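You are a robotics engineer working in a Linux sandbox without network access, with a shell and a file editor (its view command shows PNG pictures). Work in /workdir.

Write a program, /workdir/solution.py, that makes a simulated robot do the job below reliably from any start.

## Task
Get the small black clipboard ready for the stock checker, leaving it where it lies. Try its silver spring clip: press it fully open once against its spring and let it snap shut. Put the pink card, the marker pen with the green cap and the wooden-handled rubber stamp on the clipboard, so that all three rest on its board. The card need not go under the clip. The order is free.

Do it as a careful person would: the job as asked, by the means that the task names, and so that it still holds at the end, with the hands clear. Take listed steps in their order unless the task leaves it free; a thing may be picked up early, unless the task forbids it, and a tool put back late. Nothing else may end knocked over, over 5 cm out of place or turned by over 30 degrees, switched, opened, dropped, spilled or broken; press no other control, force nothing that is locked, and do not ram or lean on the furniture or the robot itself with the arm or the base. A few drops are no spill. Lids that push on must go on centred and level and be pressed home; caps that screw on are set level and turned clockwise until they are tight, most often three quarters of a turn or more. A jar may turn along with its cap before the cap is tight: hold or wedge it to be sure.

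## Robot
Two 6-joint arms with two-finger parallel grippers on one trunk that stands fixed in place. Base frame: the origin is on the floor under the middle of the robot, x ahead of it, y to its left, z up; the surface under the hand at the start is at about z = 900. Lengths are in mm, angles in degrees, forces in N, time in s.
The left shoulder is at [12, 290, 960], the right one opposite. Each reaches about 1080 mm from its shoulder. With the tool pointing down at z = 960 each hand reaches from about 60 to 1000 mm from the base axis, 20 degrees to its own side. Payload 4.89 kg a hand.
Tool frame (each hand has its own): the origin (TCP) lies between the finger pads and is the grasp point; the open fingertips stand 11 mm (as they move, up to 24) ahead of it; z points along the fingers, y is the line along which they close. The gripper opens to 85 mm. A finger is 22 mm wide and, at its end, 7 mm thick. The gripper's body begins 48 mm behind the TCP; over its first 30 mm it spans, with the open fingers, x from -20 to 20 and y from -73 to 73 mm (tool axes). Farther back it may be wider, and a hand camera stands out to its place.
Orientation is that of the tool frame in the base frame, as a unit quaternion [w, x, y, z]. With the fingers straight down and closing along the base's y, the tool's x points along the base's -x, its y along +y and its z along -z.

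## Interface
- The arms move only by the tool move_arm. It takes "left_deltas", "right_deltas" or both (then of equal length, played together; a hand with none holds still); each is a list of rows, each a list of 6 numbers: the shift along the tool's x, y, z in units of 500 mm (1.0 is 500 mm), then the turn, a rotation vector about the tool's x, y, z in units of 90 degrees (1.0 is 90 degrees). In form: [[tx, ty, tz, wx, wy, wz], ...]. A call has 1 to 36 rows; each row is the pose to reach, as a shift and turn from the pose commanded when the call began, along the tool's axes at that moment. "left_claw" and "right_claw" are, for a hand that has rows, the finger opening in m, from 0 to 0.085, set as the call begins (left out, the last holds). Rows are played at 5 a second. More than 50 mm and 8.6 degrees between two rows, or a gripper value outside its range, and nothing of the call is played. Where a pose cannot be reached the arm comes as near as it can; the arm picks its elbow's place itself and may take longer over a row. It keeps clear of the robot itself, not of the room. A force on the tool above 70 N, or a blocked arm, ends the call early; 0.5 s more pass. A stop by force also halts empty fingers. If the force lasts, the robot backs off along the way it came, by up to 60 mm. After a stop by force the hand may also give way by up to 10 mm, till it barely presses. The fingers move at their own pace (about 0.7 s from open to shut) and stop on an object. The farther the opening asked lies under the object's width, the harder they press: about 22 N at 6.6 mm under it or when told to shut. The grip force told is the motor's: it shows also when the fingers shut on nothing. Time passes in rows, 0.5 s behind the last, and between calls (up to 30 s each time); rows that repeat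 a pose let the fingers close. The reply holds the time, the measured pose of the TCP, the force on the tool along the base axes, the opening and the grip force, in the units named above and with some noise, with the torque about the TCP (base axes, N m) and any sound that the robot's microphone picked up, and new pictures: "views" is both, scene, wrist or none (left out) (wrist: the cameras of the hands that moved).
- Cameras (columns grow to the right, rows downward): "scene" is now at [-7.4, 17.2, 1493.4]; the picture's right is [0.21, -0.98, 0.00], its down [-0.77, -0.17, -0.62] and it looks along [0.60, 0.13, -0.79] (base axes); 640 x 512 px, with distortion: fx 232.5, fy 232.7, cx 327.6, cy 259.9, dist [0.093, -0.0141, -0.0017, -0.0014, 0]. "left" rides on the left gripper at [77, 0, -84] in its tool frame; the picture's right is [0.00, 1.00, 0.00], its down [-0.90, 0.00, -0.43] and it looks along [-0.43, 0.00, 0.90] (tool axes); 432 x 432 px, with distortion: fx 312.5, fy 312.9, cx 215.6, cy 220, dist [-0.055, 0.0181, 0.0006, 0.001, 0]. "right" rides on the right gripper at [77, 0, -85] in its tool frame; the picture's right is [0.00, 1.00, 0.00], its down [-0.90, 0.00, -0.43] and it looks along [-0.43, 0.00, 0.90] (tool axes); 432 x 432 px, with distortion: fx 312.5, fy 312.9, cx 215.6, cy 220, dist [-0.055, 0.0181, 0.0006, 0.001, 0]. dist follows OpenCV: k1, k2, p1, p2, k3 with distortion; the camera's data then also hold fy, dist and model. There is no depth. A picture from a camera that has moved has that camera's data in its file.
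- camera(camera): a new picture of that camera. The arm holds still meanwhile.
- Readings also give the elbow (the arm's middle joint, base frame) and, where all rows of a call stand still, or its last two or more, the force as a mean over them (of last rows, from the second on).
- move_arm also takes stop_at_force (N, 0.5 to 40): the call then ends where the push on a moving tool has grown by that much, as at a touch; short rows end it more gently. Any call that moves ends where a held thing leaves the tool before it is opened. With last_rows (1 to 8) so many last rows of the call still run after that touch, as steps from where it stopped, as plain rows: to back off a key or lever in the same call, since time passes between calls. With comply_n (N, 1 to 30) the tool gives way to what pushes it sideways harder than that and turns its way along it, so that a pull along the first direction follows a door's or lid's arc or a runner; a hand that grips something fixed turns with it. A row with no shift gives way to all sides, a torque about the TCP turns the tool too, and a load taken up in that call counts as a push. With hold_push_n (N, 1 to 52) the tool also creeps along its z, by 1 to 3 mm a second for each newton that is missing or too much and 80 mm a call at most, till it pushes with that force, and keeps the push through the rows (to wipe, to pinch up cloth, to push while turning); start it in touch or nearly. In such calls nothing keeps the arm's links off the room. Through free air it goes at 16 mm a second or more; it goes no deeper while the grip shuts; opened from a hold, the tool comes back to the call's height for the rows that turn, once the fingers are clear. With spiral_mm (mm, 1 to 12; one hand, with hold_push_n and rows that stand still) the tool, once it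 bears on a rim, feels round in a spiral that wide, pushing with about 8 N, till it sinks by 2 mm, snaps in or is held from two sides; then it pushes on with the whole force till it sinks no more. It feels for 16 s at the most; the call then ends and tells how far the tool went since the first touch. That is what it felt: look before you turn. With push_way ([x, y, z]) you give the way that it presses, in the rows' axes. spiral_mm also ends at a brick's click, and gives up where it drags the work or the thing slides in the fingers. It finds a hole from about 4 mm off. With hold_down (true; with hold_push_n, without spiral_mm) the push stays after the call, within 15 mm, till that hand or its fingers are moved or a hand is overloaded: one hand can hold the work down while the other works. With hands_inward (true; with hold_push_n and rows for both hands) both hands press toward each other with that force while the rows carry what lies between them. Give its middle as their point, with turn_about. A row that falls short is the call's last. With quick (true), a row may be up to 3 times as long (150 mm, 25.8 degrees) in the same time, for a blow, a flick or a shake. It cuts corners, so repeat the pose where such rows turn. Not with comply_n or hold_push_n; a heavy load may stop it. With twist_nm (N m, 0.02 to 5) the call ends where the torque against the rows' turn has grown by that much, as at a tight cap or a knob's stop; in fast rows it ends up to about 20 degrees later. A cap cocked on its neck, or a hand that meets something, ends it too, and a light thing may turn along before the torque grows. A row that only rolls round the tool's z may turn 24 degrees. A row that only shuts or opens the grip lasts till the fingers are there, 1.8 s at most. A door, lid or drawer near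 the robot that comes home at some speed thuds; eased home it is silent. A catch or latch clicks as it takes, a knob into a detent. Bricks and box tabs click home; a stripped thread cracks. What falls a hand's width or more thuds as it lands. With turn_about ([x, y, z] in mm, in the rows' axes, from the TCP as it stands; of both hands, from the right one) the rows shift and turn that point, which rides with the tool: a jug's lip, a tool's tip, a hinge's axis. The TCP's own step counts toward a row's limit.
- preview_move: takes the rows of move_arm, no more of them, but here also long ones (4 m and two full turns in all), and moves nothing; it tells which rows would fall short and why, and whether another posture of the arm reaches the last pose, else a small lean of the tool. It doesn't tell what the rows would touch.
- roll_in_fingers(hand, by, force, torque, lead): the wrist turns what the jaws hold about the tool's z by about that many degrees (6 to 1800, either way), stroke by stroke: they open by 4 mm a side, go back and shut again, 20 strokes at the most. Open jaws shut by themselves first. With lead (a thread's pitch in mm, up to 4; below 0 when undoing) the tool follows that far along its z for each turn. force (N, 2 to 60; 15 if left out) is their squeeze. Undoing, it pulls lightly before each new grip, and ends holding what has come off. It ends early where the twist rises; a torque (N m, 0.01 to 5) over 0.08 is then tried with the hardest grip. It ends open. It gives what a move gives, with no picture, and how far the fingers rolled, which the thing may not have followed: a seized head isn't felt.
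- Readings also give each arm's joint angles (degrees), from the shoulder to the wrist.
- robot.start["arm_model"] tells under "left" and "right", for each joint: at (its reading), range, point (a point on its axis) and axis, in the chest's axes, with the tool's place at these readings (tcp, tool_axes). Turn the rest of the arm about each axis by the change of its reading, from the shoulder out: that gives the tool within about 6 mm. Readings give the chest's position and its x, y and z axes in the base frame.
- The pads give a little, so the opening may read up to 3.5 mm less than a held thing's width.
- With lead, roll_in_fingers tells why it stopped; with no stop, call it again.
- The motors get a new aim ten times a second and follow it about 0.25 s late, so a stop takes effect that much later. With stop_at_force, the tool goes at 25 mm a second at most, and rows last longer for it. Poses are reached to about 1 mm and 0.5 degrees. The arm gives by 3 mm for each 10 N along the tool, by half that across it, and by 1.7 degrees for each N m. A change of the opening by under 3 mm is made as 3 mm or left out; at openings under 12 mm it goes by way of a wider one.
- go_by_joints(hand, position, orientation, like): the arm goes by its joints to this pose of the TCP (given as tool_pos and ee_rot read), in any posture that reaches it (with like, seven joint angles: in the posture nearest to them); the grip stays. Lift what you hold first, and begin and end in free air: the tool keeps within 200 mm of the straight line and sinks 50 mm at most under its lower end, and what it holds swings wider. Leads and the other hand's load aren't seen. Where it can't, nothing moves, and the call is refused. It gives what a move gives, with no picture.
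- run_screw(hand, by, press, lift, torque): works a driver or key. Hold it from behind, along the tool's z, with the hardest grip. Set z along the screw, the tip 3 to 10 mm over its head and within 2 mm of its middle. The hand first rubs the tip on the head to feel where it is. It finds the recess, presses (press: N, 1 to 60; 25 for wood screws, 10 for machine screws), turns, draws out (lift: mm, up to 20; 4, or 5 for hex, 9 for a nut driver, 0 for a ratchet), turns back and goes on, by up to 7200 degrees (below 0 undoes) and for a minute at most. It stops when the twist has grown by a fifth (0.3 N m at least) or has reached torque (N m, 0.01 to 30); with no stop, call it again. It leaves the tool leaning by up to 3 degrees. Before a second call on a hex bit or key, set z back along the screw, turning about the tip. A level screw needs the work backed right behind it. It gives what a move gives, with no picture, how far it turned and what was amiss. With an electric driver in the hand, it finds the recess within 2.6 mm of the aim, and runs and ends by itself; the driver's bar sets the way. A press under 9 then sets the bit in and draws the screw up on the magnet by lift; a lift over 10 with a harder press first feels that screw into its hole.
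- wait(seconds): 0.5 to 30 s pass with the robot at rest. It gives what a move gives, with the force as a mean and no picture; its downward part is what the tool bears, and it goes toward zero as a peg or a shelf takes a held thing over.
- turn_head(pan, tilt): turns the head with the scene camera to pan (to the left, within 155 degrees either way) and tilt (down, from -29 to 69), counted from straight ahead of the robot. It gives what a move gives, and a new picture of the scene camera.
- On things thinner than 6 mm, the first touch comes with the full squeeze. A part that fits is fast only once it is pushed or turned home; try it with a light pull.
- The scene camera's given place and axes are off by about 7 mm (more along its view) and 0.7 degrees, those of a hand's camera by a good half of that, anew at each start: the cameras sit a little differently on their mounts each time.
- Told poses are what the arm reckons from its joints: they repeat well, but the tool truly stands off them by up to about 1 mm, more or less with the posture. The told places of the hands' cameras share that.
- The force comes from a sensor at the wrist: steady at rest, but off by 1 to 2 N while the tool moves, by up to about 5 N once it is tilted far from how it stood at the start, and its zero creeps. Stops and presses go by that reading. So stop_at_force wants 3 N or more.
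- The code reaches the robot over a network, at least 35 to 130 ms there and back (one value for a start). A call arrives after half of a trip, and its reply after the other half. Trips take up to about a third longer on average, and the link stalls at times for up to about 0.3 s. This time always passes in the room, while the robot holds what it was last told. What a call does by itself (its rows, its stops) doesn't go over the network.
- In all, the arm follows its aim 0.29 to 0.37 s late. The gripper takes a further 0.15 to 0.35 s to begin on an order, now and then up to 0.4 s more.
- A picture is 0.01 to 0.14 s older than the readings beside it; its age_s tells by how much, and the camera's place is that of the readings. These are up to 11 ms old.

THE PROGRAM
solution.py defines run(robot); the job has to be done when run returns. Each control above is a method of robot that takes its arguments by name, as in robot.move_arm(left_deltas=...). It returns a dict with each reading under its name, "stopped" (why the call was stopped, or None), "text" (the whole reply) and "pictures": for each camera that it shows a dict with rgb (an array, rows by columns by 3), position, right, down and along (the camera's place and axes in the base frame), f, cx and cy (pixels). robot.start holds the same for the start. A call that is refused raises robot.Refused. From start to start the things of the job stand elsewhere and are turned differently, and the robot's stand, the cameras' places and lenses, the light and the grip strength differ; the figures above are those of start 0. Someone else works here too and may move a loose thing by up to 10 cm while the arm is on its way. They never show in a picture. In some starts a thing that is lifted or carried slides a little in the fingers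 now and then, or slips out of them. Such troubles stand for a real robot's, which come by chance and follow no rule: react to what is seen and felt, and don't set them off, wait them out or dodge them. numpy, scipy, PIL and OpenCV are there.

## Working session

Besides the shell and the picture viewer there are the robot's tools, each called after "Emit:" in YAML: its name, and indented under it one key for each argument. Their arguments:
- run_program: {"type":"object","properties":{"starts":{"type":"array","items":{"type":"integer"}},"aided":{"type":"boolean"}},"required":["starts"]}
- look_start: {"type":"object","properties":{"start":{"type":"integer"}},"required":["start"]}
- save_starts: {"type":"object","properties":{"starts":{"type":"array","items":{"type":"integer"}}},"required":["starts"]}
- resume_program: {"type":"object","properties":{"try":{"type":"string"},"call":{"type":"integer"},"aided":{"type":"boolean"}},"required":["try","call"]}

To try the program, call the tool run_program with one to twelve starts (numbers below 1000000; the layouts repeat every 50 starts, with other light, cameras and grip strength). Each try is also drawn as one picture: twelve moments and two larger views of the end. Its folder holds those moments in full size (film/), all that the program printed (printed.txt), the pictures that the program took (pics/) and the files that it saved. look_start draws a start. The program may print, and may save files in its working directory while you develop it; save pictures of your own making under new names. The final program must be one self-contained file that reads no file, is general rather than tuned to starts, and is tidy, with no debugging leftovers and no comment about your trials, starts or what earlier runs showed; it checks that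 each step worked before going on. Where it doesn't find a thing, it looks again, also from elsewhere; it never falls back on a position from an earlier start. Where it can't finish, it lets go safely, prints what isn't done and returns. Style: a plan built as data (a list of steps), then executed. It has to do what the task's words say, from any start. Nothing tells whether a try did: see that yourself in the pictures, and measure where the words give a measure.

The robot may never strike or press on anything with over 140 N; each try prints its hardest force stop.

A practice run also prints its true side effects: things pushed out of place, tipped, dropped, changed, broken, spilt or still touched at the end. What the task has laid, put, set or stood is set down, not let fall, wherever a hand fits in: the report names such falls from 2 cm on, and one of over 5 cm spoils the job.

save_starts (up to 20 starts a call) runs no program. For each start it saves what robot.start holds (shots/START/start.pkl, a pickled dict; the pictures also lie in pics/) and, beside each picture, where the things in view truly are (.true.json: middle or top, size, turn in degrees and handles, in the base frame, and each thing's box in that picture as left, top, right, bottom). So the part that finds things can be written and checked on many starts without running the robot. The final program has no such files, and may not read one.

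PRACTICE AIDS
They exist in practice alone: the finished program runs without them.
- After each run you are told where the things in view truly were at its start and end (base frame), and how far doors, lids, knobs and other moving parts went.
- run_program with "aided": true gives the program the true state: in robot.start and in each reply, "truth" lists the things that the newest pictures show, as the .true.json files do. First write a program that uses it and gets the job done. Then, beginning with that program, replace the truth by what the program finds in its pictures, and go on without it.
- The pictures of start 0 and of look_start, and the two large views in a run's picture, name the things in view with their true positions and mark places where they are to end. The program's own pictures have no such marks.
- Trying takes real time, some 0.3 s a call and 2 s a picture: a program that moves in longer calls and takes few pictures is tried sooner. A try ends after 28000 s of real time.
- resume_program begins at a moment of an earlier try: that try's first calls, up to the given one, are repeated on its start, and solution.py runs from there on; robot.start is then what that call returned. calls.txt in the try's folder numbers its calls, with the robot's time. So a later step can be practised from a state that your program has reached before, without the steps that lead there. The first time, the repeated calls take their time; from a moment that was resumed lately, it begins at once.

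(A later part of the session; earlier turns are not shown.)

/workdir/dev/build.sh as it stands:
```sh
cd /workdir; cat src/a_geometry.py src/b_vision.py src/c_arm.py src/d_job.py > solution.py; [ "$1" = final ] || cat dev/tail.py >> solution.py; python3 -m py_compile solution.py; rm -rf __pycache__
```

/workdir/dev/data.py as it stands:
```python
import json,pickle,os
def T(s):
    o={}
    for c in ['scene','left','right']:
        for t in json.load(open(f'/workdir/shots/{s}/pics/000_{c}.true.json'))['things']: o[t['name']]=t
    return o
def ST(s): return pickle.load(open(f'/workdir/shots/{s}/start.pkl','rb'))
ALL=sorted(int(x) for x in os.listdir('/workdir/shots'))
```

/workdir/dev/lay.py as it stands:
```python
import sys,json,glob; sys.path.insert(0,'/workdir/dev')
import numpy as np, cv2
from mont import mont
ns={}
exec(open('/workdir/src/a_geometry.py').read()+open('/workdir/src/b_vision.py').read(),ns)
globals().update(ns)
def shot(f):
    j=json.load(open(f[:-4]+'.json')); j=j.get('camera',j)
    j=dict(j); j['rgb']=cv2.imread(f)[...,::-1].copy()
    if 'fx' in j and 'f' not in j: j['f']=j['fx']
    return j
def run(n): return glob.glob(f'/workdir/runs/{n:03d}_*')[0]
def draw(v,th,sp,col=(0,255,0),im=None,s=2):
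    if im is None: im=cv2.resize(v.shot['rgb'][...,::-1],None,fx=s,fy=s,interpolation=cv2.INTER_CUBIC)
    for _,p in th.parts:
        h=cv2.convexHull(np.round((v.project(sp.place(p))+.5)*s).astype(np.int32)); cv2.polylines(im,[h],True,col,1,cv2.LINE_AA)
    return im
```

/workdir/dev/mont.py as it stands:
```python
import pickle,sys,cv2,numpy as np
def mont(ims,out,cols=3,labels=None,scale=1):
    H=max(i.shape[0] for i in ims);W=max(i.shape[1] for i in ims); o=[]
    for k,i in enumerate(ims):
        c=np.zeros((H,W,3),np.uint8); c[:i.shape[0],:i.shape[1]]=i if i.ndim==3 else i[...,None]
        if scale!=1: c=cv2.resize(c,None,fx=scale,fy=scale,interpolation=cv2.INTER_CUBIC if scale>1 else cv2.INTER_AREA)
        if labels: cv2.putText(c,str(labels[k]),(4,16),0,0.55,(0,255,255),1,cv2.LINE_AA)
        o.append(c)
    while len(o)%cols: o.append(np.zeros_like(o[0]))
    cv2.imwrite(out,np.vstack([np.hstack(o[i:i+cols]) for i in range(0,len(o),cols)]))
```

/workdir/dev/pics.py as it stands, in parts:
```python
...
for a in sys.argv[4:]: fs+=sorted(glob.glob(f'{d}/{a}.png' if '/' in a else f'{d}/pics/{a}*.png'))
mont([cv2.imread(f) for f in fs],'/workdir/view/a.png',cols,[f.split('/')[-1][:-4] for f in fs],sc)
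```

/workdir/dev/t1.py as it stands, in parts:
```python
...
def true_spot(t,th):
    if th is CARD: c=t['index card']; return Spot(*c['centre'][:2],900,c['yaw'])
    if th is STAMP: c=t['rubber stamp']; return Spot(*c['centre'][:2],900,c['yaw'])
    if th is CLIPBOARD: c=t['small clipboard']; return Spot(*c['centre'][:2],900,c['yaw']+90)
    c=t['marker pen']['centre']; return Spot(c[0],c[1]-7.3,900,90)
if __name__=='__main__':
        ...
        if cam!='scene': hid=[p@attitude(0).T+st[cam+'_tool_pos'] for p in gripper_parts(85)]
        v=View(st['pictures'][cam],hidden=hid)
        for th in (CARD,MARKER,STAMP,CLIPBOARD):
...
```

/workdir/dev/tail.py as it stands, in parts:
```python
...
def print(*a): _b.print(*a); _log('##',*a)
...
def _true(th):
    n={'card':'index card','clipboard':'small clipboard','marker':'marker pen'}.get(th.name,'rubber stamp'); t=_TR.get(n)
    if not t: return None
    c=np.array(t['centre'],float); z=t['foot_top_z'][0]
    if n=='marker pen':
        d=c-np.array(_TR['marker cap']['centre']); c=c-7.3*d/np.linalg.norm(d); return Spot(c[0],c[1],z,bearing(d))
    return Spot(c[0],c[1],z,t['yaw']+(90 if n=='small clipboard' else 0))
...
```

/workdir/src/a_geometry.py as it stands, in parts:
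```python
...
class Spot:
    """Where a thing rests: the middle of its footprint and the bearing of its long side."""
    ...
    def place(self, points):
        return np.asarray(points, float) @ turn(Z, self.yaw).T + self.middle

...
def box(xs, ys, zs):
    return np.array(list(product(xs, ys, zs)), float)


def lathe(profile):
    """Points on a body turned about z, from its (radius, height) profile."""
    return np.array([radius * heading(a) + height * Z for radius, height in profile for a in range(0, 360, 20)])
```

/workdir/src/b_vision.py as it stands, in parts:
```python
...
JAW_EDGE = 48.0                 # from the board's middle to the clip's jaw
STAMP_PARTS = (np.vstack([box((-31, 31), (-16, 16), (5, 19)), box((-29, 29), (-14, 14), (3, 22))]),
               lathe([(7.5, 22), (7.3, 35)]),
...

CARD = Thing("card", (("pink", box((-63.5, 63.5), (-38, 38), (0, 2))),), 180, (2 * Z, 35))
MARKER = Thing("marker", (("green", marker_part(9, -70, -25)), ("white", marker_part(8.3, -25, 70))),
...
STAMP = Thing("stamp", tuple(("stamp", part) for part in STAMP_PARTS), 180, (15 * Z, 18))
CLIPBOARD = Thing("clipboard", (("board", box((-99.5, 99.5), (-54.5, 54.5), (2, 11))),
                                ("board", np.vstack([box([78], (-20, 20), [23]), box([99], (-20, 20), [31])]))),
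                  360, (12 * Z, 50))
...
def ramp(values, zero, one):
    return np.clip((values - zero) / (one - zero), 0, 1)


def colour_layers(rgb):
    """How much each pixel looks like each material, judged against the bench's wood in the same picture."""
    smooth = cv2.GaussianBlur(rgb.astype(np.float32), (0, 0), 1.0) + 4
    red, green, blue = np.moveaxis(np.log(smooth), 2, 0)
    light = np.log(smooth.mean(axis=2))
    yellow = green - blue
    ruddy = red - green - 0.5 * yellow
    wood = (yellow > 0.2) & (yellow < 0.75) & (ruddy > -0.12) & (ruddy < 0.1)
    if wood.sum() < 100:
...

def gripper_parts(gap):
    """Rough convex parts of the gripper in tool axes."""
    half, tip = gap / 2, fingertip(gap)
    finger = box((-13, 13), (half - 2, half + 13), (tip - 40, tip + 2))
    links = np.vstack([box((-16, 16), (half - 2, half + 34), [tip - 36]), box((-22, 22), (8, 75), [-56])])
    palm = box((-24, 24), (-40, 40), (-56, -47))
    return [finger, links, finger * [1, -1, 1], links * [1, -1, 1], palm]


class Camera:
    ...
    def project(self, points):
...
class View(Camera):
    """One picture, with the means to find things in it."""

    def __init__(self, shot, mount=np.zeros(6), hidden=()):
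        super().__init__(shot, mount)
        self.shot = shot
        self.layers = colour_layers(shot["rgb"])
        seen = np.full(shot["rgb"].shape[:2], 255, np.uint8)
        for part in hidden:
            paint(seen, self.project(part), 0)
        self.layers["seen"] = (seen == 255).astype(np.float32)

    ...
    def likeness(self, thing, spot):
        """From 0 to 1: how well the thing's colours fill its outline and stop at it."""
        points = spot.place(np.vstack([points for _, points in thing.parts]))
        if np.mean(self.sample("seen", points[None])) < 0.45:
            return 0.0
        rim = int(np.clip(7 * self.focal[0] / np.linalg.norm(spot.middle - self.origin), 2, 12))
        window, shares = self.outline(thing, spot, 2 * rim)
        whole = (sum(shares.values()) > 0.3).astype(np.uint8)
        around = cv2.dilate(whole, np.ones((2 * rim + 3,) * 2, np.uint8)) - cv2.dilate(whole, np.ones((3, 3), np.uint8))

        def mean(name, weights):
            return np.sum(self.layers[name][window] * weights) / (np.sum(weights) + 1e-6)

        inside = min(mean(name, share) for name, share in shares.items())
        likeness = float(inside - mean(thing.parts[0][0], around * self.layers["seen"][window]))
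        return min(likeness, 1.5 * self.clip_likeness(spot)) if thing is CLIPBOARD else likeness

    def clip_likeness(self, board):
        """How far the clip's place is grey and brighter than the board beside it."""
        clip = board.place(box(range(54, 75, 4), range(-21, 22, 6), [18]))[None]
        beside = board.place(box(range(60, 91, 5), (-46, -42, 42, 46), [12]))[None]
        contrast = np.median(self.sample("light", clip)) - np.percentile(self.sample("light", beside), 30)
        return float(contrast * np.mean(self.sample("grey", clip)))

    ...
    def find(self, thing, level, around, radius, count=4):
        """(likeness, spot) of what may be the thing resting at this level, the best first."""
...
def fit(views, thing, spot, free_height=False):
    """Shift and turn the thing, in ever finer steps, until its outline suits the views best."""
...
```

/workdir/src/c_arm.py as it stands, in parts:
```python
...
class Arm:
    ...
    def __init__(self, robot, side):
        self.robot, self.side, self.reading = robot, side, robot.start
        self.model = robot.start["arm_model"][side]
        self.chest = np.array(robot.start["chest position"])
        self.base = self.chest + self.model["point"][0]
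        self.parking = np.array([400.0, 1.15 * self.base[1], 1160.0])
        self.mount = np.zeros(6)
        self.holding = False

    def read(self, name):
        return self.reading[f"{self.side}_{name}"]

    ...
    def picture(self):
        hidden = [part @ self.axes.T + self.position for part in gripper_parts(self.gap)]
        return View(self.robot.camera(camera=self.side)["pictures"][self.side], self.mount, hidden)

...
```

```bash
cd /workdir; python3 - <<'E'
p='src/b_vision.py'; s=open(p).read()
a=s.index('STAMP_PARTS = '); b=s.index('CARD = Thing')
s=s[:a]+'''STAMP_PARTS = (np.vstack([box((-30.3, 30.3), (-13.8, 13.8), (3, 15.5)), box((-27, 27), (-10.5, 10.5), (0, 19.3))]),
               lathe([(7.5, 19), (8.5, 35)]),
               lathe([(8.5, 35), (12, 45.5), (14.5, 54), (15.7, 61), (12.3, 68), (5.5, 73), (0, 76)]))

'''+s[b:]
a=s.index('def colour_layers'); b=s.index('def gripper_parts')
s=s[:a]+'''class Palette:
    """Tells materials apart in one camera's pictures, by their colour against the bench's wood."""

    def __init__(self):
        self.share, self.hue, self.light = -1.0, None, None

    def against_wood(self, rgb):
        """Brightness and two hues of each pixel, less the wood's as the picture with the most wood showed them."""
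        smooth = cv2.GaussianBlur(rgb.astype(np.float32), (0, 0), 1.0) + 4
        red, green, blue = np.moveaxis(np.log(smooth), 2, 0)
        light, yellow, glaring = np.log(smooth.mean(axis=2)), green - blue, smooth[..., 0] > 250
        ruddy = red - green - 0.5 * yellow

        def matching(hue):
            return (np.abs(yellow - hue[0]) < 0.08) & (np.abs(ruddy - hue[1]) < 0.02)

        wood = (yellow > 0.17) & (yellow < 0.8) & (np.abs(ruddy) < 0.2)
        wood = wood if wood.any() else ~wood
        wood &= light >= np.percentile(light[wood], 70)
        hue = np.median(yellow[wood]), np.median(ruddy[wood])
        share = np.mean(matching(hue) & ~glaring)
        if share > self.share:
            self.share, self.hue, self.light = share, hue, np.median(light[wood])
        wood = matching(self.hue) | glaring & (yellow > 0.17)
        level = np.percentile(light[wood], 80) if wood.mean() > 0.1 else self.light
        ruddy = ruddy - self.hue[1]
        return light - level, yellow - self.hue[0], np.where(glaring, np.maximum(ruddy, 0), ruddy)

    def layers(self, rgb):
        """How much each pixel looks like each material, from 0 to 1."""
        light, yellow, ruddy = self.against_wood(rgb)
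        woody = ramp(yellow, -0.26, -0.14) * ramp(yellow, 0.34, 0.24)
        grey = ramp(yellow, -0.1, -0.28) * ramp(np.abs(ruddy - 0.03), 0.25, 0.15)
        white = grey * ramp(light, -1.0, -0.55)
        dark = ramp(light, -0.45, -0.85) * ramp(yellow, -0.02, -0.25)
        pink = ramp(ruddy, 0.1, 0.3) * ramp(yellow, -0.18, -0.42)
        green = ramp(ruddy, -0.15, -0.65)
        brown = woody * ramp(ruddy, 0.025, 0.085) * ramp(ruddy, 0.3, 0.2) * ramp(light, -1.6, -1.2)
        return {"light": light, "grey": grey, "white": white, "dark": dark, "pink": pink, "green": green,
                "bench": woody * ramp(ruddy, 0.08, 0.04) * ramp(ruddy, -0.2, -0.12) * ramp(light, -1.2, -0.9),
                "stamp": np.maximum(brown, 0.4 * white),                                # it has a white label
                "board": np.maximum(dark, 0.5 * np.max([pink, green, grey, brown], axis=0))}    # it may be loaded


'''+s[b:]
s=s.replace('''    def __init__(self, shot, mount=np.zeros(6), hidden=()):
        super().__init__(shot, mount)
        self.shot = shot
        self.layers = colour_layers(shot["rgb"])''','''    def __init__(self, shot, palette, mount=np.zeros(6), hidden=()):
        super().__init__(shot, mount)
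        self.shot = shot
        self.layers = palette.layers(shot["rgb"])''')
a=s.index('        inside = min(mean(name, share)'); b=s.index('    def clip_likeness')
s=s[:a]+'''        around = around * self.layers["seen"][window]
        if thing is CLIPBOARD:
            inside = min(3.5 * mean("dark", whole), 1 - 3 * mean("bench", whole), 1.5 * self.clip_likeness(spot))
            return inside - mean("dark", around)
        return min(mean(name, share) for name, share in shares.items()) - mean(thing.parts[0][0], around)

'''+s[b:]
s=s.replace("return np.sum(self.layers[name][window] * weights) / (np.sum(weights) + 1e-6)","return float(np.sum(self.layers[name][window] * weights) / (np.sum(weights) + 1e-6))")
open(p,'w').write(s)
p='src/c_arm.py'; s=open(p).read()
s=s.replace("        self.mount = np.zeros(6)\n","        self.mount, self.palette = np.zeros(6), Palette()\n")
s=s.replace('["pictures"][self.side], self.mount, hidden)','["pictures"][self.side], self.palette, self.mount, hidden)')
open(p,'w').write(s)
p='dev/t1.py'; s=open(p).read()
s=s.replace("View(st['pictures'][cam],hidden=hid)","View(st['pictures'][cam],Palette(),hidden=hid)")
open(p,'w').write(s)
E
python3 - <<'E'
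import sys; sys.path.insert(0,'/workdir/dev')
from lay import *
P={'left':Palette(),'right':Palette()}; V={}
m={'left':np.array([-0.04, -0.18, -1.05, 0.22, -0.15, -0.06]),'right':np.array([0.54, -0.45, -0.36, 0.05, 0.03, -0.06])}
for f in sorted(glob.glob(run(12)+'/pics/*t.png'))[2:70]:
    n,c=f.split('/')[-1][:-4].split('_'); V[n]=View(shot(f),P[c],m[c])
print([(p.share,p.hue) for p in P.values()])
B=Spot(784,-225,900,-12)
for n in ('048','051','064','067','114','116','204','207','220','227','230','236','238'):
    sp=fit([V[n]],CLIPBOARD,B); print(n,np.round([sp.x,sp.y,sp.yaw,V[n].likeness(CLIPBOARD,sp),V[n].clip_likeness(sp)],2),[round(q,2) for q,_ in V[n].find(CLIPBOARD,900,B.middle,220)])
v=V['167']; e=Spot(541.5,-296.2,940,17); h=fit([v],STAMP,e); print(h,v.likeness(STAMP,h)); print(fit([v],STAMP,e,True))
g=lambda v,k: cv2.cvtColor((v.layers[k]*255).astype(np.uint8),cv2.COLOR_GRAY2BGR)
mont([draw(v,STAMP,e,s=1),draw(V['236'],CLIPBOARD,B,s=1),g(V['236'],'board'),V['220'].shot['rgb'][...,::-1].copy(),g(V['220'],'white'),g(V['236'],'stamp')],'/workdir/view/a.png',3,['']*6,1)
E
python3 dev/t1.py left right scene
```

```text
[(np.float64(0.5625857338820301), (np.float32(0.36098623), np.float32(0.051670194))), (np.float64(0.45115847908093276), (np.float32(0.33270216), np.float32(-0.014629364)))]
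048 [ 784.68 -225.4   -12.25    0.97    1.32] [0.97]
051 [ 784.59 -224.61  -12.      0.96    1.2 ] [0.96]
064 [ 783.41 -225.39  -12.25    0.97    1.29] [0.96]
067 [ 783.13 -224.3   -12.      0.97    1.21] [0.97]
114 [ 782.18 -225.12  -12.5     0.9     1.25] [0.9, -0.1]
116 [ 782.13 -225.37  -12.5     0.92    1.26] [0.92, 0.14]
204 [ 782.23 -224.93  -12.25    0.94    1.29] [0.94, 0.0]
207 [ 782.59 -224.44  -12.25    0.94    1.21] [0.94]
220 [ 7.9319e+02 -2.2746e+02 -1.2000e+01  4.0000e-01  4.6000e-01] [0.5, -0.26]
227 [ 781.93 -225.12  -12.25    0.95    1.27] [0.95]
230 [ 782.48 -224.93  -12.5     0.88    1.23] [0.89]
236 [ 781.99 -224.83  -12.25    0.94    1.28] [0.95, 0.0]
238 [ 783.02 -224.79  -12.25    0.94    1.24] [0.94]
Spot(x=np.float64(540.7451987680731), y=np.float64(-297.8584882658072), z=np.float64(940.0), yaw=np.float64(24.75)) 0.5612460374832153
Spot(x=np.float64(541.2823944245959), y=np.float64(-296.0768848799417), z=np.float64(964.75), yaw=np.float64(-28.75))
('left', 'card') n 0 miss [] t 0.05 worst false [(0.55, 28, 739, -12), (0.42, 58, 735, 37), (0.31, 50, 681, 35), (0.23, 67, 556, 23)]
('left', 'marker') n 39 miss [] t 0.08 worst false []
    mean [ 0.84  0.17  0.92 -0.12] sd [0.04 4.62 2.75 0.5 ] maxabs [16.55  8.8   1.25] low q [(0.66, 1), (0.77, 29), (0.79, 19), (0.8, 58), (0.8, 57)]
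('left', 'stamp') n 21 miss [] t 0.15 worst false [(0.88, 20, 391, 382), (0.6, 0, 424, 130), (0.57, 66, 422, 113), (0.57, 29, 468, 199)]
    mean [ 0.8  -0.46 -0.3   0.15] sd [0.07 5.25 2.51 2.25] maxabs [18.4   5.47  6.  ] low q [(0.66, 67), (0.69, 62), (0.72, 8), (0.74, 68), (0.75, 18)]
('left', 'clipboard') n 0 miss [] t 0.11 worst false [(0.44, 2, 387, 110), (0.33, 68, 325, 172), (0.29, 65, 312, 253), (0.28, 50, 385, 147)]
('right', 'card') n 36 miss [] t 0.02 worst false [(0.0, 69, 599, 169), (0.0, 66, 625, 108), (0.0, 63, 586, 53), (0.0, 61, 723, 53)]
    mean [ 0.96 -0.36  0.27 -0.01] sd [0.02 2.73 3.06 0.43] maxabs [5.62 9.35 0.75] low q [(0.9, 11), (0.92, 8), (0.92, 27), (0.93, 5), (0.94, 66)]
('right', 'marker') n 0 miss [] t 0.02 worst false []
('right', 'stamp') n 0 miss [] t 0.16 worst false [(0.77, 63, 349, -375), (0.75, 66, 357, -362), (0.74, 51, 394, -303), (0.73, 26, 374, -334)]
('right', 'clipboard') n 25 miss [] t 0.16 worst false [(0.88, 10, 679, -424), (0.81, 19, 732, -353), (0.78, 3, 427, -414), (0.75, 67, 696, -393)]
    mean [ 0.91 -0.46  1.14 -0.35] sd [0.05 4.35 3.3  0.49] maxabs [9.42 8.   1.25] low q [(0.74, 8), (0.84, 2), (0.86, 52), (0.87, 15), (0.88, 64)]
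('scene', 'card') n 50 miss [] t 0.07 worst false [(0.44, 53, 633, -227), (0.18, 65, 333, -380), (0.16, 29, 374, -239), (0.16, 28, 676, -29)]
    mean [ 0.88  2.14  0.83 -0.06] sd [0.03 9.73 8.4  0.78] maxabs [25.58 28.15  2.  ] low q [(0.81, 21), (0.84, 60), (0.85, 17), (0.85, 61), (0.85, 63)]
('scene', 'marker') n 50 miss [] t 0.08 worst false [(-0.0, 29, 190, -379)]
    mean [ 0.66  0.88  6.22 -0.9 ] sd [ 0.04 10.72  7.63  0.91] maxabs [22.64 23.37  2.75] low q [(0.56, 6), (0.57, 65), (0.59, 52), (0.6, 62), (0.61, 56)]
('scene', 'stamp') n 46 miss [12, 25, 59, 61] t 0.28 worst false [(0.7, 6, 1024, 490), (0.67, 59, 248, -207), (0.63, 0, 1009, 194), (0.58, 20, 891, 501)]
    mean [ 0.75 -0.8   1.93 -3.14] sd [ 0.1  14.51  9.04 15.93] maxabs [30.4 21.3 87. ] low q [(0.39, 56), (0.4, 9), (0.61, 21), (0.61, 54), (0.61, 16)]
('scene', 'clipboard') n 48 miss [1, 53] t 0.41 worst false [(0.89, 66, 1375, -2), (0.88, 53, 872, -231), (0.86, 12, 1150, -177), (0.84, 26, 1314, -29)]
    mean [ 0.82  5.64  0.22 -1.04] sd [ 0.1  11.53  9.04  1.9 ] maxabs [33.1  22.95 11.5 ] low q [(0.25, 21), (0.56, 61), (0.75, 58), (0.76, 68), (0.77, 18)]
```

View /workdir/view/a.png

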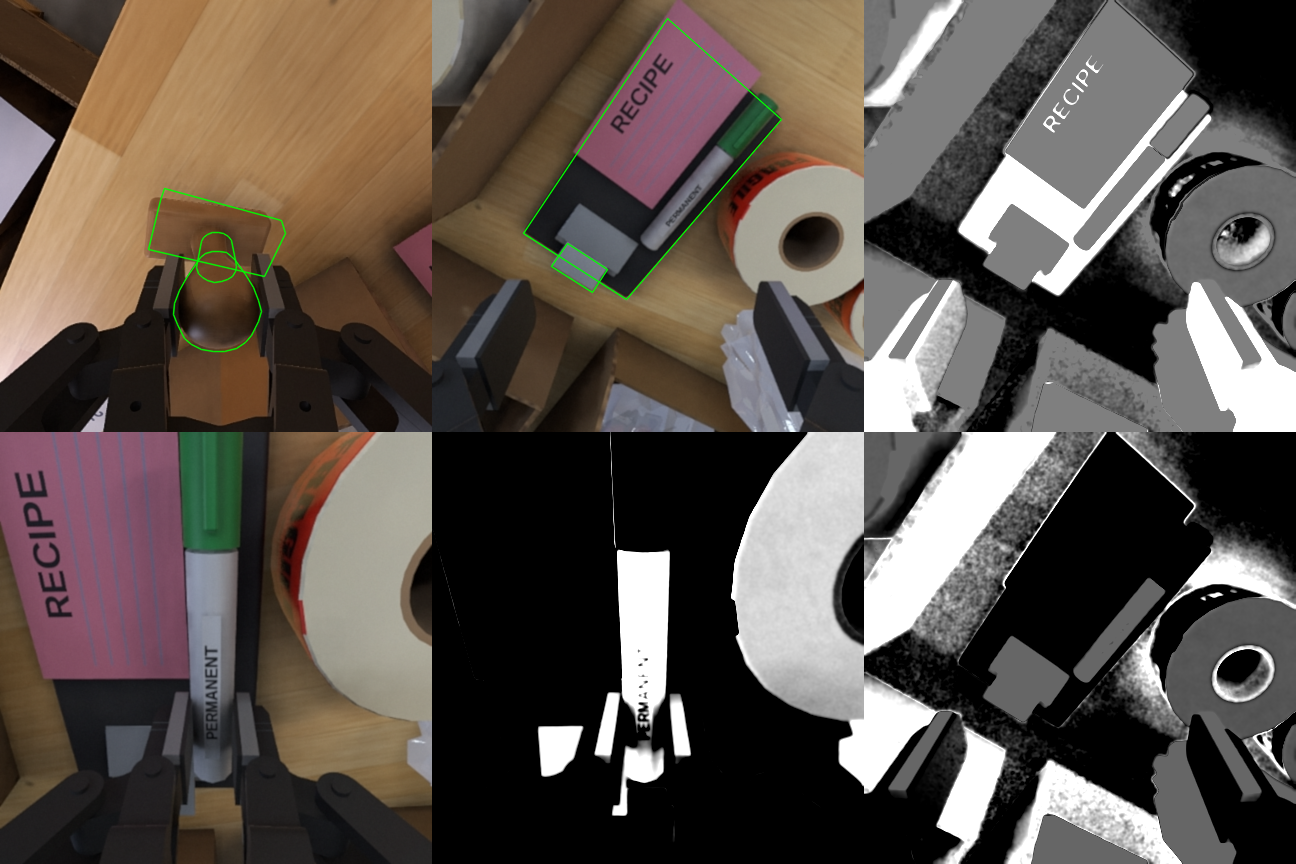

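```bash
cd /workdir; python3 - <<'E'
p='src/b_vision.py'; s=open(p).read()
s=s.replace('''            inside = min(3.5 * mean("dark", whole), 1 - 3 * mean("bench", whole), 1.5 * self.clip_likeness(spot))
            return inside - mean("dark", around)
''','''            signs = mean("dark", whole) + mean("pink", whole), mean("bench", around), self.clip_likeness(spot)
            return min(1.4 * min(signs), 1) - mean("dark", around) - mean("bench", whole)
''')
open(p,'w').write(s)
E
python3 dev/t1.py right scene | grep -A1 clipboard
python3 - <<'E'
import sys; sys.path.insert(0,'/workdir/dev')
from lay import *
from data import *
im=np.full((1000,1300,3),255,np.uint8)
def px(p): return (int(750-p[1]),int(1300-p[0]))
def rect(c,sz,yaw,col,th=1):
    sp=Spot(c[0],c[1],0,yaw); q=sp.place([[-sz[0]/2,-sz[1]/2,0],[sz[0]/2,-sz[1]/2,0],[sz[0]/2,sz[1]/2,0],[-sz[0]/2,sz[1]/2,0]])
    cv2.polylines(im,[np.array([px(p) for p in q])],True,col,th,cv2.LINE_AA)
seen=set()
for c in ('scene','left','right'):
  for t in json.load(open(f'/workdir/shots/0/pics/000_{c}.true.json'))['things']:
    k=(t['name'],tuple(t['centre']))
    if k in seen or t['name'] in('index card','rubber stamp'): continue
    seen.add(k)
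    if 'size' in t and 'foot_top_z' in t:
        rect(t['centre'],t['size'],t.get('yaw') or 0,(0,0,0),2); cv2.putText(im,f"{t['name'][:12]} {t['foot_top_z'][1]-900:.0f}",px(t['centre']),0,.4,(0,0,0))
for s in range(30):
    t=T(s); c=t['small clipboard']['centre']; off=np.array([c[0]-785,c[1]+225,0])
    for n,col,sz in (('index card',(200,80,255),(127,76)),('rubber stamp',(0,100,200),(62,32)),('marker pen',(0,160,0),(16,126))):
        p=np.array(t[n]['centre'])-off; rect(p,sz,t[n]['yaw'],col); 
        if n!='marker pen': cv2.putText(im,str(s),px(p),0,.45,col)
cv2.line(im,px((447,750)),px((447,-550)),(0,0,0),1)
cv2.imwrite('/workdir/view/a.png',im[100:920])
E
```

```text
('right', 'clipboard') n 25 miss [] t 0.16 worst false [(0.15, 60, 341, -228), (0.13, 9, 763, -424), (0.13, 4, 710, -434), (0.07, 1, 432, -307)]
    mean [ 0.82 -0.46  1.14 -0.35] sd [0.14 4.35 3.3  0.49] maxabs [9.42 8.   1.25] low q [(0.48, 57), (0.49, 54), (0.55, 2), (0.65, 62), (0.7, 18)]
--
('scene', 'clipboard') n 48 miss [1, 53] t 0.40 worst false [(0.8, 53, 872, -231), (0.04, 23, 396, 221), (0.02, 54, 759, -490), (0.02, 52, 732, -466)]
    mean [ 0.7   5.64  0.22 -1.04] sd [ 0.19 11.53  9.04  1.9 ] maxabs [33.1  22.95 11.5 ] low q [(0.07, 12), (0.16, 61), (0.16, 21), (0.22, 26), (0.43, 11)]
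```

View /workdir/view/a.png

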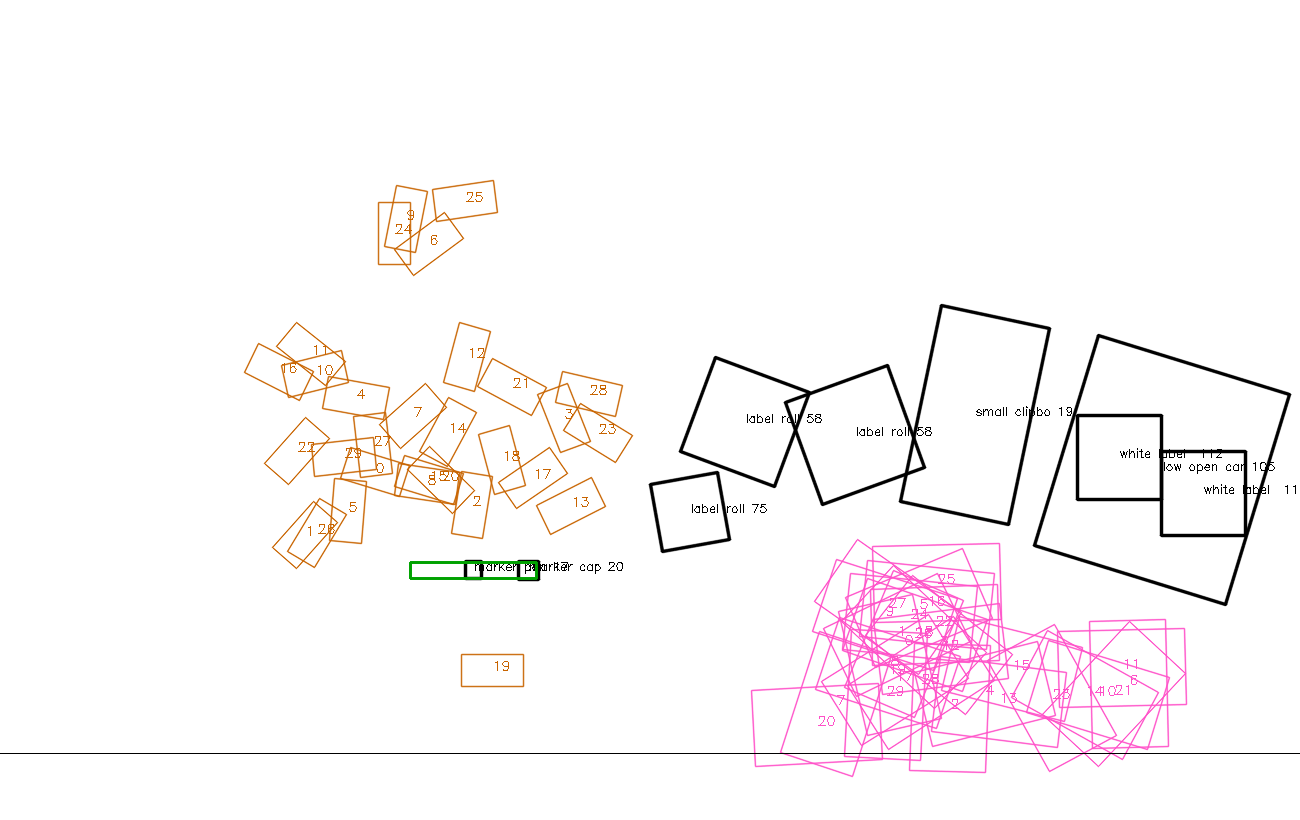

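```bash
cd /workdir; python3 - <<'E'
import sys; sys.path.insert(0,'/workdir/dev')
from lay import *
from data import *
ims=[]
for s in (6,9,24,25):
    st=ST(s); t=T(s); c=t['small clipboard']['centre']; off=np.array([c[0]-785,c[1]+225,0]); p=np.array(t['rubber stamp']['centre'])
    v=View(st['pictures']['scene'],Palette()); q=v.project(p-[90,0,30])
    ims.append(cv2.resize(cv2.getRectSubPix(v.shot['rgb'][...,::-1].copy(),(160,110),tuple(map(float,q))),None,fx=4,fy=4,interpolation=cv2.INTER_CUBIC)); print(s,p,off)
mont(ims,'/workdir/view/a.png',2,['6','9','24','25'],1)
E
```

```text
6 [956. 371. 939.] [ 0. 50.  0.]
9 [1031.  344.  939.] [50.  0.  0.]
24 [1017.  356.  939.] [50.  0.  0.]
25 [949. 285. 939.] [-50.   0.   0.]
```

View /workdir/view/a.png

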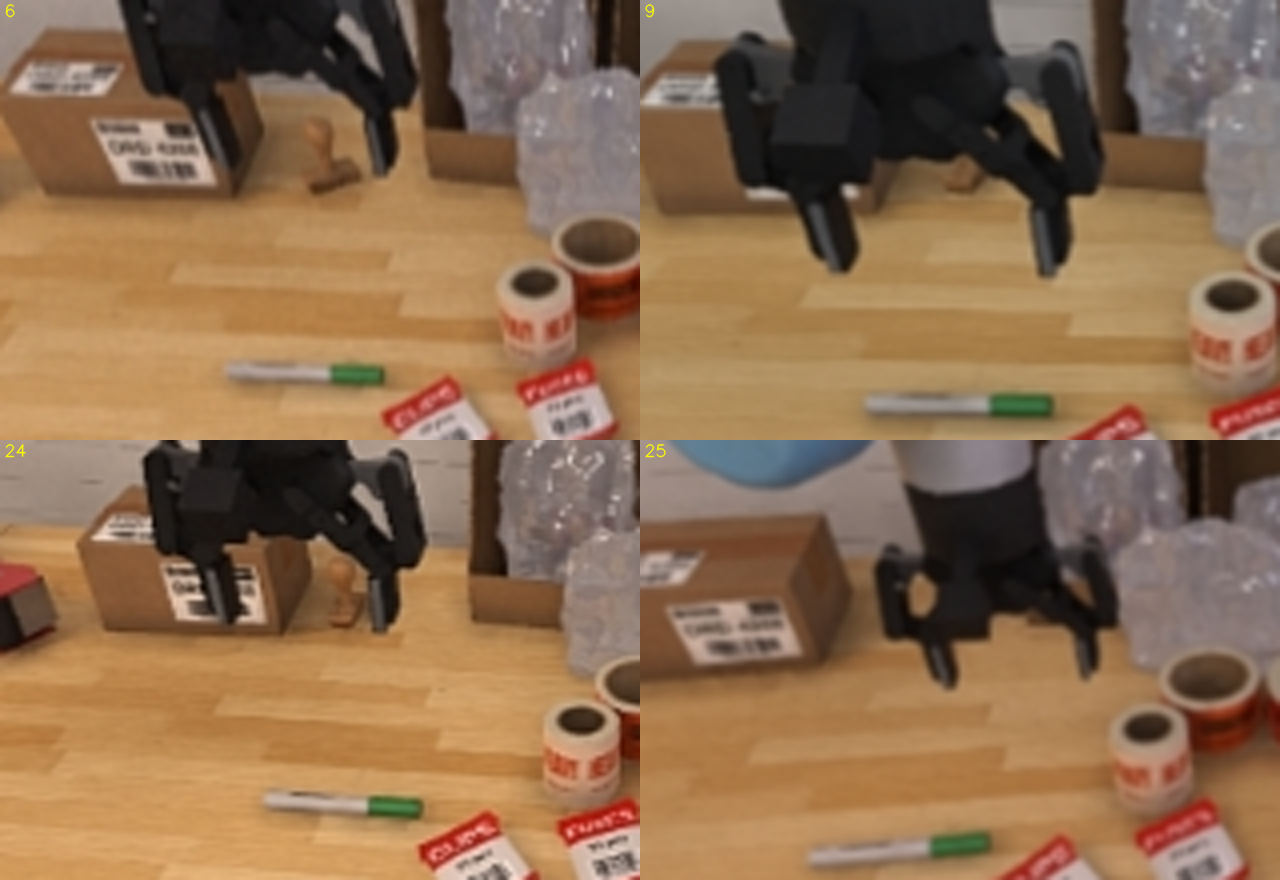

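```bash
cd /workdir; grep -rn "heard" runs/00*/printed.txt | cut -c1-220; sed -n 48,62p runs/012_start0/calls.txt; cat > solution.py <<'E'
import numpy as np
def run(robot):
    print(robot.start['right_tool_pos'],robot.start['right_wrist_force'])
    r=robot.move_arm(right_deltas=[[0.0,0,-0.29,0,0,0]]*3,quick=True); print(r['text'])
    r=robot.wait(seconds=1); print([l for l in r['text'].split('\n') if 'heard' in l])
E
```

```text
runs/005_start0/printed.txt:9:7 [ 883.8 -246.1  945.6] F [0.8, -1.2, 16.5] gap 0.0 12.3  [858.0, -240.0, 921.0] 25.0 heard: thud
48 70.5 s move_arm
49 71.7 s move_arm
50 72.9 s move_arm
51 74.2 s move_arm
52 75.6 s move_arm
53 77.6 s move_arm
54 77.7 s camera
55 80.2 s move_arm
56 80.2 s camera
57 83.5 s move_arm
58 83.6 s camera
59 86.1 s move_arm
60 86.1 s camera
61 87.8 s move_arm
62 87.8 s camera
```

Emit:
resume_program:
  try: "012_start0"
  call: 51

```text
start 0: the program ran to its end; ended at 77 s after 2 calls; force stops 0; side effects: none; picture: runs/013_start0/film.png
truly, at the start (base frame, mm): small clipboard clip middle [859.0, -241.0, 920.0], turned to -0.0 degrees (shut 0.0, open 25.0); index card middle [556.0, -154.0, 901.0], turned 157.0 degrees; small clipboard middle [785.0, -225.0, 909.0], turned -102.0 degrees; marker pen middle [630.0, 277.0, 908.0], turned 0.0 degrees; rubber stamp middle [728.0, 375.0, 939.0], turned 73.0 degrees; sachet middle [564.0, 136.0, 908.0]; white label roll middle [743.0, -369.0, 958.0], turned -90.0 degrees; white label roll middle [707.0, -453.0, 958.0], turned -90.0 degrees; sachet middle [594.0, 26.0, 908.0]; low open carton middle [730.0, -412.0, 952.0], turned -107.0 degrees; marker cap middle [630.0, 222.0, 910.0], turned 0.0 degrees; label roll middle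 [688.0, 60.0, 937.0], turned -80.0 degrees; label roll middle [765.0, -105.0, 929.0], turned -70.0 degrees; handwritten note middle [555.0, -615.0, 900.0], its own corners [[520.0, -541.0, 901.0], [493.0, -668.0, 900.0], [590.0, -689.0, 900.0], [617.0, -562.0, 900.0]], 100% lying open; label roll middle [778.0, 5.0, 929.0], turned -20.0 degrees
truly, at the end (base frame, mm): small clipboard clip middle [858.0, -241.0, 920.0], turned to -0.0 degrees (shut 0.0, open 25.0); index card middle [556.0, -154.0, 901.0], turned 157.0 degrees; small clipboard middle [784.0, -225.0, 909.0], turned -102.0 degrees; marker pen middle [630.0, 277.0, 908.0], turned 0.0 degrees; rubber stamp middle [728.0, 375.0, 939.0], turned 73.0 degrees; white label roll middle [743.0, -369.0, 958.0], turned -90.0 degrees; label roll middle [765.0, -105.0, 929.0], turned -70.0 degrees; small open carton middle [1015.0, -315.0, 950.0], turned -99.0 degrees; low open carton middle [730.0, -412.0, 952.0], turned -107.0 degrees; cardboard pick box middle [1056.0, -107.0, 1061.0], turned -99.0 degrees; wad of clear bags middle [890.0, 3.0, 963.0]; clear bag of clips middle [1052.0, -108.0, 950.0]; label roll middle [778.0, 5.0, 929.0], turned -20.0 degrees; marker cap middle [502.0, 750.0, 910.0], turned -90.0 degrees; label roll middle [688.0, 60.0, 937.0], turned -80.0 degrees; marker pen middle [557.0, 750.0, 908.0], turned -90.0 degrees
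truly, parts that move: small clipboard clip turns from 0 (shut) to 25 (open) degrees: -0 at the start, -0 to 25 on the way, -0 at the end
[867.2, -243.6, 999.1] [-0.1, 0.1, 0.2]
clock: 75.4
left_tool_pos: [399.6, 482.2, 1160.9]
left_ee_rot: [0.0, -0.002, 1.0, 0.001]
left_wrist_force: [-0.3, 0.9, -0.3]
left_mean force: [-0.17, 0.55, -0.4]
left_wrist_torque: [-0.15, -0.04, 0.01]
left_finger_gap: 85.1
left_grasp_force: 0.1
left_joint angles: [-33.2, -23.6, 0.0, 105.8, 82.2, 90.1, -33.0]
left_elbow: [-78.1, 321.1, 1350.1]
right_tool_pos: [843.4, -237.9, 1142.6]
right_ee_rot: [0.084, 0.104, 0.991, -0.009]
right_wrist_force: [-0.3, 1.0, -0.6]
right_mean force: [-1.54, 0.95, 1.36]
right_wrist_torque: [-0.16, -0.07, -0.02]
right_finger_gap: 0.0
right_grasp_force: 17.7
right_joint angles: [4.3, 40.0, 0.0, 38.3, 87.6, 92.8, 16.1]
right_elbow: [332.0, -392.0, 1285.0]
right joints allow a turn about the tool's z of: [160.0, -190.0]
chest position: [-0.1, 0.0, 960.0]
chest axes: [[1.0, 0.0, 0.0001], [0.0, 1.0, 0.0], [-0.0001, 0.0, 1.0]]
head pan, tilt: [0.0, 42.0]
[]
```

Emit:
resume_program:
  try: "012_start0"
  call: 50

```text
start 0: the program ran to its end; ended at 76 s after 2 calls; force stops 0; side effects: none; picture: runs/014_start0/film.png
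truly, at the start (base frame, mm): small clipboard clip middle [859.0, -241.0, 920.0], turned to -0.0 degrees (shut 0.0, open 25.0); index card middle [556.0, -154.0, 901.0], turned 157.0 degrees; small clipboard middle [785.0, -225.0, 909.0], turned -102.0 degrees; marker pen middle [630.0, 277.0, 908.0], turned 0.0 degrees; rubber stamp middle [728.0, 375.0, 939.0], turned 73.0 degrees; sachet middle [564.0, 136.0, 908.0]; white label roll middle [743.0, -369.0, 958.0], turned -90.0 degrees; white label roll middle [707.0, -453.0, 958.0], turned -90.0 degrees; sachet middle [594.0, 26.0, 908.0]; low open carton middle [730.0, -412.0, 952.0], turned -107.0 degrees; marker cap middle [630.0, 222.0, 910.0], turned 0.0 degrees; label roll middle [688.0, 60.0, 937.0], turned -80.0 degrees; label roll middle [765.0, -105.0, 929.0], turned -70.0 degrees; handwritten note middle [555.0, -615.0, 900.0], its own corners [[520.0, -541.0, 901.0], [493.0, -668.0, 900.0], [590.0, -689.0, 900.0], [617.0, -562.0, 900.0]], 100% lying open; label roll middle [778.0, 5.0, 929.0], turned -20.0 degrees
truly, at the end (base frame, mm): small clipboard clip middle [858.0, -240.0, 920.0], turned to -0.0 degrees (shut 0.0, open 25.0); index card middle [556.0, -154.0, 901.0], turned 157.0 degrees; small clipboard middle [784.0, -225.0, 909.0], turned -102.0 degrees; marker pen middle [630.0, 277.0, 908.0], turned 0.0 degrees; rubber stamp middle [728.0, 375.0, 939.0], turned 73.0 degrees; white label roll middle [743.0, -369.0, 958.0], turned -90.0 degrees; label roll middle [765.0, -105.0, 929.0], turned -70.0 degrees; small open carton middle [1015.0, -315.0, 950.0], turned -99.0 degrees; low open carton middle [730.0, -412.0, 952.0], turned -107.0 degrees; cardboard pick box middle [1056.0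, -107.0, 1061.0], turned -99.0 degrees; clear bag of clips middle [1052.0, -108.0, 950.0]; wad of clear bags middle [890.0, 3.0, 963.0]; label roll middle [778.0, 5.0, 929.0], turned -20.0 degrees; label roll middle [688.0, 60.0, 937.0], turned -80.0 degrees; marker cap middle [502.0, 750.0, 910.0], turned -90.0 degrees; marker pen middle [557.0, 750.0, 908.0], turned -90.0 degrees
truly, parts that move: small clipboard clip turns from 0 (shut) to 25 (open) degrees: -0 at the start, -0 to 25 on the way, -0 at the end
[882.8, -246.4, 945.4] [-0.8, -0.4, 25.8]
clock: 74.2
left_tool_pos: [399.8, 482.2, 1160.5]
left_ee_rot: [0.0, -0.002, 1.0, 0.001]
left_wrist_force: [-0.6, 0.3, -0.2]
left_mean force: [-0.24, 0.41, -0.05]
left_wrist_torque: [-0.06, -0.06, 0.02]
left_finger_gap: 85.1
left_grasp_force: 0.1
left_joint angles: [-33.2, -23.6, 0.0, 105.8, 82.2, 90.1, -33.0]
left_elbow: [-78.1, 321.1, 1350.1]
right_tool_pos: [856.7, -241.2, 1071.9]
right_ee_rot: [0.088, 0.108, 0.99, -0.01]
right_wrist_force: [0.0, 0.0, 0.2]
right_mean force: [-1.68, 0.32, 0.98]
right_wrist_torque: [-0.01, -0.03, -0.01]
right_finger_gap: 0.0
right_grasp_force: 17.5
right_joint angles: [4.1, 40.5, 0.0, 47.9, 98.1, 92.9, 16.2]
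right_elbow: [334.9, -392.8, 1282.9]
right joints allow a turn about the tool's z of: [160.0, -190.0]
chest position: [-0.1, -0.0, 960.0]
chest axes: [[1.0, 0.0, 0.0], [0.0, 1.0, 0.0], [0.0, 0.0, 1.0]]
head pan, tilt: [0.0, 42.0]
[]
```

```bash
cd /workdir; cat > solution.py <<'E'
import numpy as np
def run(robot):
    H=lambda r:[l for l in r['text'].split('\n') if 'heard' in l]
    r=robot.wait(seconds=5); print(H(r),r['right_wrist_force'])
    r=robot.move_arm(right_deltas=[[0.0,0,-0.29,0,0,0]]*3,quick=True); print(H(r))
E
```

```text
(no output)
```

Emit:
resume_program:
  try: "012_start0"
  call: 50

```text
start 0: the program ran to its end; ended at 80 s after 2 calls; force stops 0; side effects: none; picture: runs/015_start0/film.png
truly, at the start (base frame, mm): small clipboard clip middle [859.0, -241.0, 920.0], turned to -0.0 degrees (shut 0.0, open 25.0); index card middle [556.0, -154.0, 901.0], turned 157.0 degrees; small clipboard middle [785.0, -225.0, 909.0], turned -102.0 degrees; marker pen middle [630.0, 277.0, 908.0], turned 0.0 degrees; rubber stamp middle [728.0, 375.0, 939.0], turned 73.0 degrees; sachet middle [564.0, 136.0, 908.0]; white label roll middle [743.0, -369.0, 958.0], turned -90.0 degrees; white label roll middle [707.0, -453.0, 958.0], turned -90.0 degrees; sachet middle [594.0, 26.0, 908.0]; low open carton middle [730.0, -412.0, 952.0], turned -107.0 degrees; marker cap middle [630.0, 222.0, 910.0], turned 0.0 degrees; label roll middle [688.0, 60.0, 937.0], turned -80.0 degrees; label roll middle [765.0, -105.0, 929.0], turned -70.0 degrees; handwritten note middle [555.0, -615.0, 900.0], its own corners [[520.0, -541.0, 901.0], [493.0, -668.0, 900.0], [590.0, -689.0, 900.0], [617.0, -562.0, 900.0]], 100% lying open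; label roll middle [778.0, 5.0, 929.0], turned -20.0 degrees
truly, at the end (base frame, mm): small clipboard clip middle [858.0, -241.0, 920.0], turned to -0.0 degrees (shut 0.0, open 25.0); index card middle [556.0, -154.0, 901.0], turned 157.0 degrees; small clipboard middle [784.0, -225.0, 909.0], turned -102.0 degrees; marker pen middle [630.0, 277.0, 908.0], turned 0.0 degrees; rubber stamp middle [728.0, 375.0, 939.0], turned 73.0 degrees; white label roll middle [743.0, -369.0, 958.0], turned -90.0 degrees; label roll middle [765.0, -105.0, 929.0], turned -70.0 degrees; small open carton middle [1015.0, -315.0, 950.0], turned -99.0 degrees; low open carton middle [730.0, -412.0, 952.0], turned -107.0 degrees; cardboard pick box middle [1056.0, -107.0, 1061.0], turned -99.0 degrees; clear bag of clips middle [1052.0, -108.0, 950.0]; wad of clear bags middle [890.0, 3.0, 963.0]; label roll middle [778.0, 5.0, 929.0], turned -20.0 degrees; label roll middle [688.0, 60.0, 937.0], turned -80.0 degrees; marker cap middle [502.0, 750.0, 910.0], turned -90.0 degrees; marker pen middle [557.0, 750.0, 908.0], turned -90.0 degrees
truly, parts that move: small clipboard clip turns from 0 (shut) to 25 (open) degrees: -0 at the start, -0 to 25 on the way, -0 at the end
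[] [-0.8, -0.5, 26.1]
[]
```

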